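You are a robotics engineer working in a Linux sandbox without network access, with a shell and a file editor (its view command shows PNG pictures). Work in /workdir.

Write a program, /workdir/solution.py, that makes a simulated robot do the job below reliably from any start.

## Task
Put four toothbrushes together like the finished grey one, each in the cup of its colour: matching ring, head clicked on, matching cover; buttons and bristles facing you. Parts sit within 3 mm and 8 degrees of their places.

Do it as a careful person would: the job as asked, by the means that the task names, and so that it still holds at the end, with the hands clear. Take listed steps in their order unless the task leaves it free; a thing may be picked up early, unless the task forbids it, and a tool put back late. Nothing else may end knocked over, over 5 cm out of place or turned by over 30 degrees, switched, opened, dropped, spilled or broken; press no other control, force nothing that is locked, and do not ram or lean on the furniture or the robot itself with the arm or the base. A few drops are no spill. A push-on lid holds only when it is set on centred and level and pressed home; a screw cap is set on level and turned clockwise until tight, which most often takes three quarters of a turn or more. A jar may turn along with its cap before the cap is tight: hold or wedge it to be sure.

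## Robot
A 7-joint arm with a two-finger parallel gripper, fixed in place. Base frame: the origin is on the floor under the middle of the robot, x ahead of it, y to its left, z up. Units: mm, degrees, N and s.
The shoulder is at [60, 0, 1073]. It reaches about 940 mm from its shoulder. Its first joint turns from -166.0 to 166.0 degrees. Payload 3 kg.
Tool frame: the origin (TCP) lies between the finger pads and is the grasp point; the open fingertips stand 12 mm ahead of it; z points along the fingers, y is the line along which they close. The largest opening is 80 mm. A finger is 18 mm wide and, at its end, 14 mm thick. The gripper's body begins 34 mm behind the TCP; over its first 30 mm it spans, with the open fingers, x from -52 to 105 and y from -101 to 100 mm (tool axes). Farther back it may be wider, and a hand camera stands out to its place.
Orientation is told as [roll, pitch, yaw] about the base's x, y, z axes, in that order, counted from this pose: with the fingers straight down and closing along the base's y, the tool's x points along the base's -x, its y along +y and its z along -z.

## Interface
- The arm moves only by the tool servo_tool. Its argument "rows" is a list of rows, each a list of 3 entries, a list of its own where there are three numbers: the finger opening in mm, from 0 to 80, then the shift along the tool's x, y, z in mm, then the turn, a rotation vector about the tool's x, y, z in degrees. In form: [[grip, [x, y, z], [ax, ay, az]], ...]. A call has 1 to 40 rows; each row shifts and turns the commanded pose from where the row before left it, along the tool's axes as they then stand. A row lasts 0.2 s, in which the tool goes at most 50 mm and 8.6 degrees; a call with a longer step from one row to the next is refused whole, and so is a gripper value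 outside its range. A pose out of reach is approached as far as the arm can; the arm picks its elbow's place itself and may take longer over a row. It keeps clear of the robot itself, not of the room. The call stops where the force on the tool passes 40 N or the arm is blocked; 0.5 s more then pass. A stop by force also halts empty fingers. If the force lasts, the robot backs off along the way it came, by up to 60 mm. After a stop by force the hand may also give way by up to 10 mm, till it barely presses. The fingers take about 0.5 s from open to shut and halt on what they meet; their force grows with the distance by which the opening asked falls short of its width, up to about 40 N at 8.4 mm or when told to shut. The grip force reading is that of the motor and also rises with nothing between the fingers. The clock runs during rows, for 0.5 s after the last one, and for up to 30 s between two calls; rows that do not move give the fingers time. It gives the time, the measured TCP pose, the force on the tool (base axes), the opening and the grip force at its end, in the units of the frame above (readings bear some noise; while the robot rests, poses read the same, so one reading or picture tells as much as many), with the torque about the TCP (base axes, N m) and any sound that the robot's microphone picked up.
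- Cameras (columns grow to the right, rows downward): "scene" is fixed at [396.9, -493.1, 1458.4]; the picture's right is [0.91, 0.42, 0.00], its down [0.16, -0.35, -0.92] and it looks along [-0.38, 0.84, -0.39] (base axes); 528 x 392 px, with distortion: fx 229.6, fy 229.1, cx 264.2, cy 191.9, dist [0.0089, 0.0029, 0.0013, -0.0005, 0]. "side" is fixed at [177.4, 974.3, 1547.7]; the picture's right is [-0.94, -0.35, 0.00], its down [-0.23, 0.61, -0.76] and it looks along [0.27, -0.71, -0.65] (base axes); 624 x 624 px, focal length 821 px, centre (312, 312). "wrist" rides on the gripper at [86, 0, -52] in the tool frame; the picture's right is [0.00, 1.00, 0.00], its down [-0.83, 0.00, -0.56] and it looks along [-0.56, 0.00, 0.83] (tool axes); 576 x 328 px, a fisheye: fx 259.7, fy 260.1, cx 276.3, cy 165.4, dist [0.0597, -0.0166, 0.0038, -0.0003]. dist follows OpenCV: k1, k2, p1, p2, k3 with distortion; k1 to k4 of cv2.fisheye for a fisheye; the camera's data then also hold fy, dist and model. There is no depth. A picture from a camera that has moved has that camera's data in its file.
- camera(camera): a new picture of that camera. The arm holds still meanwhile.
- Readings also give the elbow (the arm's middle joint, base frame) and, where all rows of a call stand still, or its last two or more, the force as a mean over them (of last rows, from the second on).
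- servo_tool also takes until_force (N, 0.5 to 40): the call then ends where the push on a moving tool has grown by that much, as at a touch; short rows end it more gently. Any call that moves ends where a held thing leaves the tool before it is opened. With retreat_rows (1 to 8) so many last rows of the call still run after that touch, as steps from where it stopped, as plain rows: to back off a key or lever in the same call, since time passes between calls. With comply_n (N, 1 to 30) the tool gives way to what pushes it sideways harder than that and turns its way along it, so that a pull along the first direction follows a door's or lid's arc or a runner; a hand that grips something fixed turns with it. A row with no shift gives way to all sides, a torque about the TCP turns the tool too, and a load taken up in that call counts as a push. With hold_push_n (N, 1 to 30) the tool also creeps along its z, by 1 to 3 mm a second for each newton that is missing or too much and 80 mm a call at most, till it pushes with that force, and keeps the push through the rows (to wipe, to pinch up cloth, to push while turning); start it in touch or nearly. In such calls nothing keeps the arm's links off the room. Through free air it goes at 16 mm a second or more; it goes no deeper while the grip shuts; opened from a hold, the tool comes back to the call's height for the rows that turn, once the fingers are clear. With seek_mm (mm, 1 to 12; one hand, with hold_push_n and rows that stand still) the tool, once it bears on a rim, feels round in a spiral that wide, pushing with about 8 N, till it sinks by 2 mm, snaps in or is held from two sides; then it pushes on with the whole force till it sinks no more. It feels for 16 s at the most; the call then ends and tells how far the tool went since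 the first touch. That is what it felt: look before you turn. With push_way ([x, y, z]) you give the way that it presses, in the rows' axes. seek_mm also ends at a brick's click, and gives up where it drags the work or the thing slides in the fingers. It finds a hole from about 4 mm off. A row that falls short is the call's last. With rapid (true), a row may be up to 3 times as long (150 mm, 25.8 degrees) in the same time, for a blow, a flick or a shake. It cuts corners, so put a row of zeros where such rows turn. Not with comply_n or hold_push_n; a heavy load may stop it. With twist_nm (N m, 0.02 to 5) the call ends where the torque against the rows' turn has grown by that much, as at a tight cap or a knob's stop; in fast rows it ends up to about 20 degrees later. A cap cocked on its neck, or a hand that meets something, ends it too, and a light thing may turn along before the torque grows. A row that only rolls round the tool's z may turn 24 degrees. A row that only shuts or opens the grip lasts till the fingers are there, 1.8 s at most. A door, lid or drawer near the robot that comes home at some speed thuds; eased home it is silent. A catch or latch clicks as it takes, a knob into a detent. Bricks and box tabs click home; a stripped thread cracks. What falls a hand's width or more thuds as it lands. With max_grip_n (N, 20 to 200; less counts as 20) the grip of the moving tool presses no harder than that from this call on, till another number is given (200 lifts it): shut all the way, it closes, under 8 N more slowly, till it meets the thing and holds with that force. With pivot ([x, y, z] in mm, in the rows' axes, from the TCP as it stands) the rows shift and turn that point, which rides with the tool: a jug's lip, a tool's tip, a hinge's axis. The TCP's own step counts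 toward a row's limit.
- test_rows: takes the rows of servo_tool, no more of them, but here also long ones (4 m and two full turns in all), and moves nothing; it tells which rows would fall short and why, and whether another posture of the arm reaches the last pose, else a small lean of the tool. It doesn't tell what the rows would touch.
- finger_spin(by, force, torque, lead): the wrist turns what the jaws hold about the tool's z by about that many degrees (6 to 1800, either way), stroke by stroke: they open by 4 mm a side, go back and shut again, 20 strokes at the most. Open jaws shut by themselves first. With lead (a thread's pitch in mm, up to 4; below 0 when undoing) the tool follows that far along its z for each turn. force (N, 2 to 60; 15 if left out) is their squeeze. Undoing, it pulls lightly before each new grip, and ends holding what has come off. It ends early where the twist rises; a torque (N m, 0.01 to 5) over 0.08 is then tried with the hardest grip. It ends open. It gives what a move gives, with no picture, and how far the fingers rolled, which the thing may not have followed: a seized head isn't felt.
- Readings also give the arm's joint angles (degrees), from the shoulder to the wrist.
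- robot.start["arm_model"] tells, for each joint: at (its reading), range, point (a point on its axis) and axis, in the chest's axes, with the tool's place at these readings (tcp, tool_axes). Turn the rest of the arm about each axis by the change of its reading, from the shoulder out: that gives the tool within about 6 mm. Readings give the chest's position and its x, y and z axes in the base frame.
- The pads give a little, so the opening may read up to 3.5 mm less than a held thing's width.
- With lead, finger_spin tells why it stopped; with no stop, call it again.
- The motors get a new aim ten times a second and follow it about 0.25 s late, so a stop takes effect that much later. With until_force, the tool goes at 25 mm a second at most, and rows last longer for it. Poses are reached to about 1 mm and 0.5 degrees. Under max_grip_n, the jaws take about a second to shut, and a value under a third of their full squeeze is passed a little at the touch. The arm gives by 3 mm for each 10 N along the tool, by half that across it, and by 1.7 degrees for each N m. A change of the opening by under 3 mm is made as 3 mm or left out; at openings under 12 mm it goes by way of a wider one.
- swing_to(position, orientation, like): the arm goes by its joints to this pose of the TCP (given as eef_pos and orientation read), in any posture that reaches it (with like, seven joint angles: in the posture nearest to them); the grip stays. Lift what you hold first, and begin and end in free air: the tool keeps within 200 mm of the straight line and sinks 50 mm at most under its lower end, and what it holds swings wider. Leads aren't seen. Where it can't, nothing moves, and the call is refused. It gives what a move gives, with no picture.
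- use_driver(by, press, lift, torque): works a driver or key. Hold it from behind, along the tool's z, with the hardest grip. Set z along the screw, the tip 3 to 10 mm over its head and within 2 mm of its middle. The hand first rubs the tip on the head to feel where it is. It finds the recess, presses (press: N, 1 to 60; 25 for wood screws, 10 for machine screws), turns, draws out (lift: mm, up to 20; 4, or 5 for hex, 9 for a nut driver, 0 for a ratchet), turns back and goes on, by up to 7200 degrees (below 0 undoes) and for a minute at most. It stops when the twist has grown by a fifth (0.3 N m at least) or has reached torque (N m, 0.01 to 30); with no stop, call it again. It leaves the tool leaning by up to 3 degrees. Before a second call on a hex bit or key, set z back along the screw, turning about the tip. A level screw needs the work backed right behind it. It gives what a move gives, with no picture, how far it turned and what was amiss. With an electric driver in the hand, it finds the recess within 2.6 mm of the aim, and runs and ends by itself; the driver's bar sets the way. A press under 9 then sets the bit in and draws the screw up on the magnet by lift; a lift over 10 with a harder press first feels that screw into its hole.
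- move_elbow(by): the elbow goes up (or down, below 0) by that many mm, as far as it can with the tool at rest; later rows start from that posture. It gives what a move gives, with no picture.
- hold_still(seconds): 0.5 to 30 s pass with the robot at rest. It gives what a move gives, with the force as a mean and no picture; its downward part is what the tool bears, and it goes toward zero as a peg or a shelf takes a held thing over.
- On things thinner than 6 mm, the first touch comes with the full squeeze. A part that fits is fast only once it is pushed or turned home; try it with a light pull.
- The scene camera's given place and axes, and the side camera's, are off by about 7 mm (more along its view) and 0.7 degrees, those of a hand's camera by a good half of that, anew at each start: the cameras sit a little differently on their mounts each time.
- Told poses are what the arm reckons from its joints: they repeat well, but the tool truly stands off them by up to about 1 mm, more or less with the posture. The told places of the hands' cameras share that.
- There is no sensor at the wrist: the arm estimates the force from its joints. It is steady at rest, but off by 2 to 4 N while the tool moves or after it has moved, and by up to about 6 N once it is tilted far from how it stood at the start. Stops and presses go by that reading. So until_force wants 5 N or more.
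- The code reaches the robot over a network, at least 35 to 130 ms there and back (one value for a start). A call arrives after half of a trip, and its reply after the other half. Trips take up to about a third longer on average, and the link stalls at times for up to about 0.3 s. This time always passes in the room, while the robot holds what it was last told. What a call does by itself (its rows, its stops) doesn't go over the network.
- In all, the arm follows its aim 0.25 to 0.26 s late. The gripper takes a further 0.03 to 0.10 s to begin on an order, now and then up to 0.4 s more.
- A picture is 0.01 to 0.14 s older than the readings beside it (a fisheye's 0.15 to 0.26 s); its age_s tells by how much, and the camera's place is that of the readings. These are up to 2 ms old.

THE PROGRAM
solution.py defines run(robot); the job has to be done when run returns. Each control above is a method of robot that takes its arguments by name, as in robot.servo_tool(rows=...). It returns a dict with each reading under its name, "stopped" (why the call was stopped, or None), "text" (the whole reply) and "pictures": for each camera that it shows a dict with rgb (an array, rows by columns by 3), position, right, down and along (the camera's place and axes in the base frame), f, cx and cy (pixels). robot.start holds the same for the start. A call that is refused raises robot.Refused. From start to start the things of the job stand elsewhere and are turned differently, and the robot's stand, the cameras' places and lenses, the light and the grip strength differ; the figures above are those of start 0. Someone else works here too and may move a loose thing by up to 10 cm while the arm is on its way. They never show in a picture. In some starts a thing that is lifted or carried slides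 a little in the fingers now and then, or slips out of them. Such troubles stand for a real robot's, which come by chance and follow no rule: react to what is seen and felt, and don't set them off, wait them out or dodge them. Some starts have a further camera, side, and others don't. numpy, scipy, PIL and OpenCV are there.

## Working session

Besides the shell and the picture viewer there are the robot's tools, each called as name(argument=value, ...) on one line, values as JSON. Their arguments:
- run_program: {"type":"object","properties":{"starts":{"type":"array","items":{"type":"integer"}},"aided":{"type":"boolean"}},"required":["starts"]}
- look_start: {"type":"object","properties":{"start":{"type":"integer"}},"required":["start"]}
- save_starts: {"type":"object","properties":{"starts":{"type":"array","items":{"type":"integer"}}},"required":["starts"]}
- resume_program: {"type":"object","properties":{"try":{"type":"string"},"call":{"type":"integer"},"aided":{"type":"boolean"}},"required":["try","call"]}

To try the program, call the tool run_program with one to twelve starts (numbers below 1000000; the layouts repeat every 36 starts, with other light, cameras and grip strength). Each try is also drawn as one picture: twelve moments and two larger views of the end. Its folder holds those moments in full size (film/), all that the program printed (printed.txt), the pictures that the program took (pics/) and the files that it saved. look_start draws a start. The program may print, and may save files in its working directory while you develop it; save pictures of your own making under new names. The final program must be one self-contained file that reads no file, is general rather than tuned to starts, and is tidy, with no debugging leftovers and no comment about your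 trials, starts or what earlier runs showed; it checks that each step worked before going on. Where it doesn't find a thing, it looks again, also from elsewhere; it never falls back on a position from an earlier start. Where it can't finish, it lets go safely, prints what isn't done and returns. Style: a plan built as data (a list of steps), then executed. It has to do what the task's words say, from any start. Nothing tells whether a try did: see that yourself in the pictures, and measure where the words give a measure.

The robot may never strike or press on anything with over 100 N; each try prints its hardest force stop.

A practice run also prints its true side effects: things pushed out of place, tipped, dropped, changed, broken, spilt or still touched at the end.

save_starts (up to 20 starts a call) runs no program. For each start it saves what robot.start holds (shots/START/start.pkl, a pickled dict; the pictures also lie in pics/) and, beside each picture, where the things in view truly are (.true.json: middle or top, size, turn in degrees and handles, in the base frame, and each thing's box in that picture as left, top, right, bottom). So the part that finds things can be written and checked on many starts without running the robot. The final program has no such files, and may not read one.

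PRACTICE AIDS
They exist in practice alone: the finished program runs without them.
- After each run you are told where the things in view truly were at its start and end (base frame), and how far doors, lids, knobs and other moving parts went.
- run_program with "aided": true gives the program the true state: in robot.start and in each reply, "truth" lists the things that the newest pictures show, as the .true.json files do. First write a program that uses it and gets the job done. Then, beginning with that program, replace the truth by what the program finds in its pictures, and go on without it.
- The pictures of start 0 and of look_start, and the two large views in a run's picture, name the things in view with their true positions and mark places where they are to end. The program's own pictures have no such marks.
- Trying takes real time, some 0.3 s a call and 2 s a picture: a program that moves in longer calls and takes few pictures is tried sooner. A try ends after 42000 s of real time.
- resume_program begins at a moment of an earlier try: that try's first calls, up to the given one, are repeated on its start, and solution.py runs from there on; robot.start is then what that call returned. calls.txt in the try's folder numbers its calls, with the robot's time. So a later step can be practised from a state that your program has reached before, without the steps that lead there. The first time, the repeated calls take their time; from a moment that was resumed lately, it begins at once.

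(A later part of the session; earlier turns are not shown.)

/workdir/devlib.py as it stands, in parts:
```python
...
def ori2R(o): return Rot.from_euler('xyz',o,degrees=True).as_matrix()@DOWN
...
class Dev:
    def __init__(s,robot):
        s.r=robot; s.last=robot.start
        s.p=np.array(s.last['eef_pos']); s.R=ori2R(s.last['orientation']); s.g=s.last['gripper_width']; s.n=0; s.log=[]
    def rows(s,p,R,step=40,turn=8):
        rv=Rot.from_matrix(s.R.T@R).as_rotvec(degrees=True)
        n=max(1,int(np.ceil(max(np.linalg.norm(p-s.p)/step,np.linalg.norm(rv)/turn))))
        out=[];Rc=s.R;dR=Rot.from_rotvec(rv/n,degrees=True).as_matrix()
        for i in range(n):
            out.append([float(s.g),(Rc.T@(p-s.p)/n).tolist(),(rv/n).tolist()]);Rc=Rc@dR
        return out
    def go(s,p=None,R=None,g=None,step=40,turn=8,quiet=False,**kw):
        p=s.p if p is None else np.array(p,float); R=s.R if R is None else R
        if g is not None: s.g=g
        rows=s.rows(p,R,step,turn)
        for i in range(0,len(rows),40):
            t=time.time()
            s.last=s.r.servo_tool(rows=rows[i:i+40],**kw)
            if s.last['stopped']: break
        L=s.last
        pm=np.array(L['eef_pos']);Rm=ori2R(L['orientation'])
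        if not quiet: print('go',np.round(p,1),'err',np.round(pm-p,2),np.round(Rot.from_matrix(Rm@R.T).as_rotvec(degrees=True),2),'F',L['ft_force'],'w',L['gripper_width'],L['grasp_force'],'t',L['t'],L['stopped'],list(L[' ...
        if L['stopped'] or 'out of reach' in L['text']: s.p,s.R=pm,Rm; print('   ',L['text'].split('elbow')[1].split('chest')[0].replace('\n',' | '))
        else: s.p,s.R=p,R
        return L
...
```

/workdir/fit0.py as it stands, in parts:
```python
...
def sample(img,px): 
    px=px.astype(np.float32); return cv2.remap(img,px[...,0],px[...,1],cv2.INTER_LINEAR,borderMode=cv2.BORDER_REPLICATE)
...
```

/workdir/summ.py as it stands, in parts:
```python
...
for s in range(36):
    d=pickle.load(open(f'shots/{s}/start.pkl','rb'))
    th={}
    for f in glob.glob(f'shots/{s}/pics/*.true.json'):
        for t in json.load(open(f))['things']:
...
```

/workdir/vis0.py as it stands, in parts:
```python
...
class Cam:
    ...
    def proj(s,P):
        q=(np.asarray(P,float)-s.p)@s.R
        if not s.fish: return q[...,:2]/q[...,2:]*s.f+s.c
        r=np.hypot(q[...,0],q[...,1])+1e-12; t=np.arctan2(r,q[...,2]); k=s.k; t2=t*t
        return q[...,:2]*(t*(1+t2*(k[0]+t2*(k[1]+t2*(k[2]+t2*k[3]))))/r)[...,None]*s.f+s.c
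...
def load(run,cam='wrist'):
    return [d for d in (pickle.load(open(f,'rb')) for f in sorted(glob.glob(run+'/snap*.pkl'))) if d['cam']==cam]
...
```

```bash
cd /workdir && cat > col.py <<'E'
from vis0 import *
import json
from PIL import Image
np.set_printoptions(suppress=True,linewidth=200,precision=2)
im=np.full((1100,1500,3),255,np.uint8); K=2.2
def px(u,v): return (int((u+130)*K),int((170-v)*K))
cv2.rectangle(im,px(-25,22),px(195,-205),(200,150,80),1); cv2.rectangle(im,px(217,-42),px(492,-118),(120,120,120),1)
for k in range(4): cv2.circle(im,px(56*k,0),int(13.5*K),(0,0,0),1); cv2.circle(im,px(56*k,-51.5),int(7*K),(0,0,0),1)
for k in range(5): cv2.circle(im,px(254.7+50*k,-80),int(19*K),(0,0,0),1)
cv2.circle(im,px(150,95),int(37*K),(0,150,0),1);cv2.circle(im,px(290,110),int(12*K),(0,150,0),1)
L={}
for s in range(36):
    th={}
    for f in glob.glob(f'shots/{s}/pics/*.true.json'):
        for t in json.load(open(f))['things']: th[(t['name'],tuple(t['centre']))]=t
    H=sorted([t['centre'][:2] for t in th.values() if 'handle' in t['name']]); o=np.array(H[0]); u=np.array(H[-1])-o; u/=np.linalg.norm(u); v=np.array([-u[1],u[0]])
    print(s,len(H),o,round(np.degrees(np.arctan2(u[1],u[0])),1),[t['yaw'] for t in th.values() if 'handle' in t['name'] or 'head' in t['name']])
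    L[s]=list(th.values())
    for t in th.values():
        if 'ring' in t['name'] or 'cover' in t['name']:
            d=np.array(t['centre'][:2])-o; p=px(d@u,d@v); c=(255,0,0) if 'ring' in t['name'] else (0,0,255)
            cv2.circle(im,p,7 if t['tilt'] else 3,c,-1); cv2.putText(im,str(s),(p[0]+4,p[1]-3),0,.4,c)
pickle.dump(L,open('layouts.pkl','wb'))
Image.fromarray(im).save('v/map.png')
E
python col.py
```

```text
0 4 [388. 655.] -44.8 [-45.0, -45.0, -45.0, -45.0, -45.0, -45.0, -45.0, -45.0]
1 4 [388. 585.] -45.0 [-45.0, -45.0, -45.0, -45.0, -45.0, -45.0, -45.0, -45.0]
2 4 [423. 550.] -45.0 [-45.0, -45.0, -45.0, -45.0, -45.0, -45.0, -45.0, -45.0]
3 4 [404. 587.] -45.0 [-45.0, -45.0, -45.0, -45.0, -45.0, -45.0, -45.0, -45.0]
4 4 [362. 623.] -45.5 [-45.0, -45.0, -45.0, -45.0, -45.0, -45.0, -45.0, -45.0]
5 4 [470. 517.] -43.1 [-43.0, -43.0, -43.0, -43.0, -43.0, -43.0, -43.0, -43.0]
6 4 [530. 585.] -45.2 [-45.0, -45.0, -45.0, -45.0, -45.0, -45.0, -45.0, -45.0]
7 4 [418. 702.] -41.9 [-42.0, -42.0, -42.0, -42.0, -42.0, -42.0, -42.0, -42.0]
8 4 [388. 655.] -44.8 [-45.0, -45.0, -45.0, -45.0, -45.0, -45.0, -45.0, -45.0]
9 4 [353. 620.] -45.0 [-45.0, -45.0, -45.0, -45.0, -45.0, -45.0, -45.0, -45.0]
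10 4 [424. 620.] -45.2 [-45.0, -45.0, -45.0, -45.0, -45.0, -45.0, -45.0, -45.0]
11 4 [388. 585.] -45.0 [-45.0, -45.0, -45.0, -45.0, -45.0, -45.0, -45.0, -45.0]
12 4 [353. 550.] -45.2 [-45.0, -45.0, -45.0, -45.0, -45.0, -45.0, -45.0, -45.0]
13 4 [423. 562.] -43.8 [-44.0, -44.0, -44.0, -44.0, -44.0, -44.0, -44.0, -44.0]
14 4 [494. 620.] -45.0 [-45.0, -45.0, -45.0, -45.0, -45.0, -45.0, -45.0, -45.0]
15 4 [505. 626.] -43.8 [-44.0, -44.0, -44.0, -44.0, -44.0, -44.0, -44.0, -44.0]
16 4 [388. 655.] -44.8 [-45.0, -45.0, -45.0, -45.0, -45.0, -45.0, -45.0, -45.0]
17 4 [423. 479.] -45.0 [-45.0, -45.0, -45.0, -45.0, -45.0, -45.0, -45.0, -45.0]
18 4 [388. 585.] -45.0 [-45.0, -45.0, -45.0, -45.0, -45.0, -45.0, -45.0, -45.0]
19 4 [530. 585.] -45.2 [-45.0, -45.0, -45.0, -45.0, -45.0, -45.0, -45.0, -45.0]
20 4 [388. 655.] -44.8 [-45.0, -45.0, -45.0, -45.0, -45.0, -45.0, -45.0, -45.0]
21 4 [353. 549.] -44.8 [-45.0, -45.0, -45.0, -45.0, -45.0, -45.0, -45.0, -45.0]
22 4 [353. 549.] -44.8 [-45.0, -45.0, -45.0, -45.0, -45.0, -45.0, -45.0, -45.0]
23 4 [353. 620.] -45.0 [-45.0, -45.0, -45.0, -45.0, -45.0, -45.0, -45.0, -45.0]
24 4 [494. 620.] -45.0 [-45.0, -45.0, -45.0, -45.0, -45.0, -45.0, -45.0, -45.0]
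25 4 [459. 514.] -44.8 [-45.0, -45.0, -45.0, -45.0, -45.0, -45.0, -45.0, -45.0]
26 4 [459. 585.] -45.0 [-45.0, -45.0, -45.0, -45.0, -45.0, -45.0, -45.0, -45.0]
27 4 [467. 588.] -45.7 [-46.0, -46.0, -46.0, -46.0, -46.0, -46.0, -46.0, -46.0]
28 4 [459. 514.] -44.8 [-45.0, -45.0, -45.0, -45.0, -45.0, -45.0, -45.0, -45.0]
29 4 [353. 620.] -45.0 [-45.0, -45.0, -45.0, -45.0, -45.0, -45.0, -45.0, -45.0]
30 4 [424. 549.] -45.0 [-45.0, -45.0, -45.0, -45.0, -45.0, -45.0, -45.0, -45.0]
31 4 [388. 655.] -44.8 [-45.0, -45.0, -45.0, -45.0, -45.0, -45.0, -45.0, -45.0]
32 4 [459. 656.] -45.2 [-45.0, -45.0, -45.0, -45.0, -45.0, -45.0, -45.0, -45.0]
33 4 [459. 655.] -44.8 [-45.0, -45.0, -45.0, -45.0, -45.0, -45.0, -45.0, -45.0]
34 4 [494. 620.] -45.0 [-45.0, -45.0, -45.0, -45.0, -45.0, -45.0, -45.0, -45.0]
35 4 [459. 656.] -45.2 [-45.0, -45.0, -45.0, -45.0, -45.0, -45.0, -45.0, -45.0]
```

View /workdir/v/map.png

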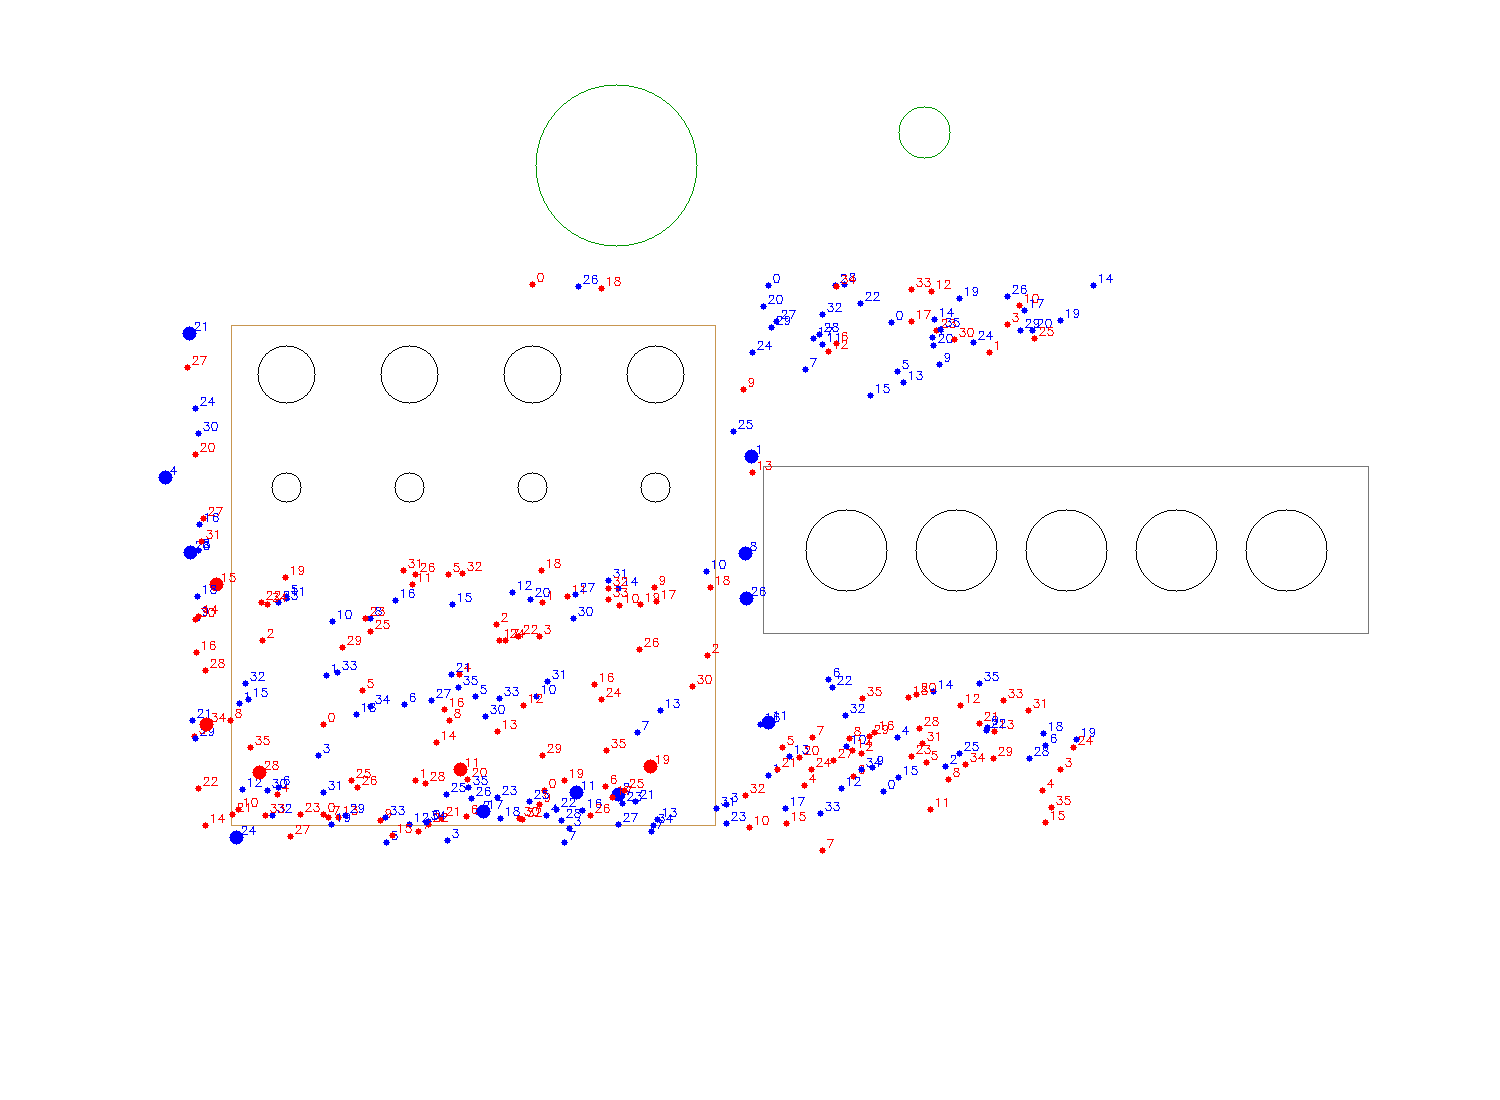

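```bash
cd /workdir && cat > col.py <<'E'
from fit0 import *
np.set_printoptions(suppress=True,linewidth=220,precision=2,floatmode='fixed',sign=' ')
L=pickle.load(open('layouts.pkl','rb')); rows=[]
def ch(x): l=np.log(x+4); return np.array([l[0]-l[1],l[2]-l[1],x[1]/100])
for s in range(36):
    d=pickle.load(open(f'shots/{s}/start.pkl','rb')); c=Cam(d['pictures']['wrist']); rgb=c.rgb.astype(np.float32)
    H=sorted([t['centre'][:2] for t in L[s] if 'handle' in t['name']]); o=np.array(H[0]); u=np.array(H[-1])-o; u/=np.linalg.norm(u); v=np.array([-u[1],u[0]])
    def patch(u0,u1,v0,v1,z):
        a,b=np.meshgrid(np.linspace(u0,u1,20),np.linspace(v0,v1,20)); P=np.dstack([o+a[...,None]*u+b[...,None]*v,np.full(a.shape,z)]); return np.median(sample(rgb,c.proj(P)),(0,1))
    cn=ch(patch(220,400,-215,-135,860)); wd=ch(patch(0,170,-160,-90,868))
    R=ori2R(d['orientation']); P=np.array([[[9,sg*(40+y),z] for y in (12,14,16)] for sg in(1,-1) for z in (-8,-12,-16)])@R.T+d['eef_pos']; fg=ch(np.median(sample(rgb,c.proj(P)),(0,1)))
    r=np.r_[cn,fg,fg[:2]-cn[:2],wd[:2]-cn[:2]]; rows.append(r); print('%2d'%s,r)
print(np.mean(rows,0));print(np.std(rows,0))
E
python col.py
```

```text
 0 [ 0.11 -0.15  1.69  0.03 -0.04  0.96 -0.07  0.12  0.10 -0.24]
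 1 [ 0.13 -0.18  1.43  0.09 -0.12  1.09 -0.04  0.06  0.13 -0.21]
 2 [ 0.11 -0.16  1.76  0.08 -0.08  0.87 -0.03  0.08  0.10 -0.23]
 3 [ 0.15 -0.18  1.75  0.10 -0.10  0.97 -0.06  0.08  0.11 -0.24]
 4 [ 0.15 -0.19  1.79  0.09 -0.12  1.32 -0.06  0.07  0.10 -0.22]
 5 [ 0.12 -0.13  1.75  0.20  0.01  0.78  0.08  0.14  0.11 -0.24]
 6 [ 0.11 -0.15  1.64  0.06 -0.10  1.01 -0.05  0.05  0.11 -0.20]
 7 [ 0.14 -0.18  1.57  0.05 -0.11  1.08 -0.09  0.07  0.11 -0.24]
 8 [ 0.11 -0.18  1.49  0.05 -0.10  1.09 -0.06  0.09  0.14 -0.26]
 9 [ 0.18 -0.21  1.48  0.06 -0.05  1.46 -0.12  0.16  0.12 -0.21]
10 [ 0.13 -0.14  1.91  0.08 -0.08  1.35 -0.05  0.07  0.16 -0.24]
11 [ 0.08 -0.14  1.16  0.04 -0.09  1.02 -0.04  0.05  0.11 -0.20]
12 [ 0.12 -0.16  1.80  0.08 -0.13  1.00 -0.04  0.03  0.11 -0.23]
13 [ 0.10 -0.17  1.55  0.02 -0.06  1.43 -0.09  0.11  0.11 -0.22]
14 [ 0.21 -0.20  1.58  0.14 -0.14  1.07 -0.06  0.06  0.12 -0.22]
15 [ 0.11 -0.16  1.47  0.15 -0.13  1.31  0.03  0.03  0.14 -0.19]
16 [ 0.15 -0.16  1.44  0.09 -0.09  1.20 -0.06  0.07  0.13 -0.20]
17 [ 0.12 -0.16  1.79  0.06 -0.10  1.12 -0.06  0.07  0.11 -0.22]
18 [ 0.11 -0.18  2.03  0.08 -0.16  0.99 -0.03  0.02  0.10 -0.22]
19 [ 0.16 -0.17  1.57  0.12 -0.13  1.13 -0.04  0.04  0.10 -0.23]
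20 [ 0.12 -0.16  1.63  0.08 -0.13  1.37 -0.05  0.03  0.12 -0.22]
21 [ 0.12 -0.14  2.07  0.09 -0.10  1.49 -0.03  0.04  0.12 -0.23]
22 [ 0.14 -0.17  1.36  0.08 -0.06  1.65 -0.05  0.11  0.14 -0.23]
23 [ 0.11 -0.16  1.96  0.06 -0.10  1.35 -0.04  0.07  0.11 -0.23]
24 [ 0.12 -0.16  1.88  0.06 -0.08  1.12 -0.06  0.08  0.11 -0.24]
25 [ 0.05 -0.14  2.19  0.01 -0.08  1.17 -0.03  0.05  0.11 -0.20]
26 [ 0.07 -0.11  0.33  0.03 -0.09  1.21 -0.04  0.02  0.12 -0.27]
27 [ 0.13 -0.22  2.22  0.12 -0.12  1.34 -0.01  0.11  0.16 -0.24]
28 [ 0.10 -0.13  1.47  0.06 -0.07  1.11 -0.05  0.06  0.11 -0.23]
29 [ 0.14 -0.14  1.64  0.07 -0.06  1.62 -0.06  0.08  0.12 -0.20]
30 [ 0.06 -0.10  1.57  0.02 -0.05  1.19 -0.05  0.05  0.12 -0.20]
31 [ 0.15 -0.16  1.49  0.10 -0.11  0.91 -0.05  0.05  0.11 -0.22]
32 [ 0.10 -0.17  1.76  0.06 -0.12  1.01 -0.04  0.05  0.10 -0.23]
33 [ 0.17 -0.22  1.17  0.13 -0.16  0.76 -0.04  0.05  0.15 -0.20]
34 [ 0.15 -0.14  1.89  0.09 -0.08  1.43 -0.06  0.06  0.10 -0.22]
35 [ 0.12 -0.19  1.71  0.06 -0.13  1.28 -0.06  0.05  0.11 -0.23]
[ 0.12 -0.16  1.64  0.08 -0.10  1.17 -0.05  0.07  0.12 -0.22]
[ 0.03  0.03  0.33  0.04  0.03  0.22  0.03  0.03  0.02  0.02]
```

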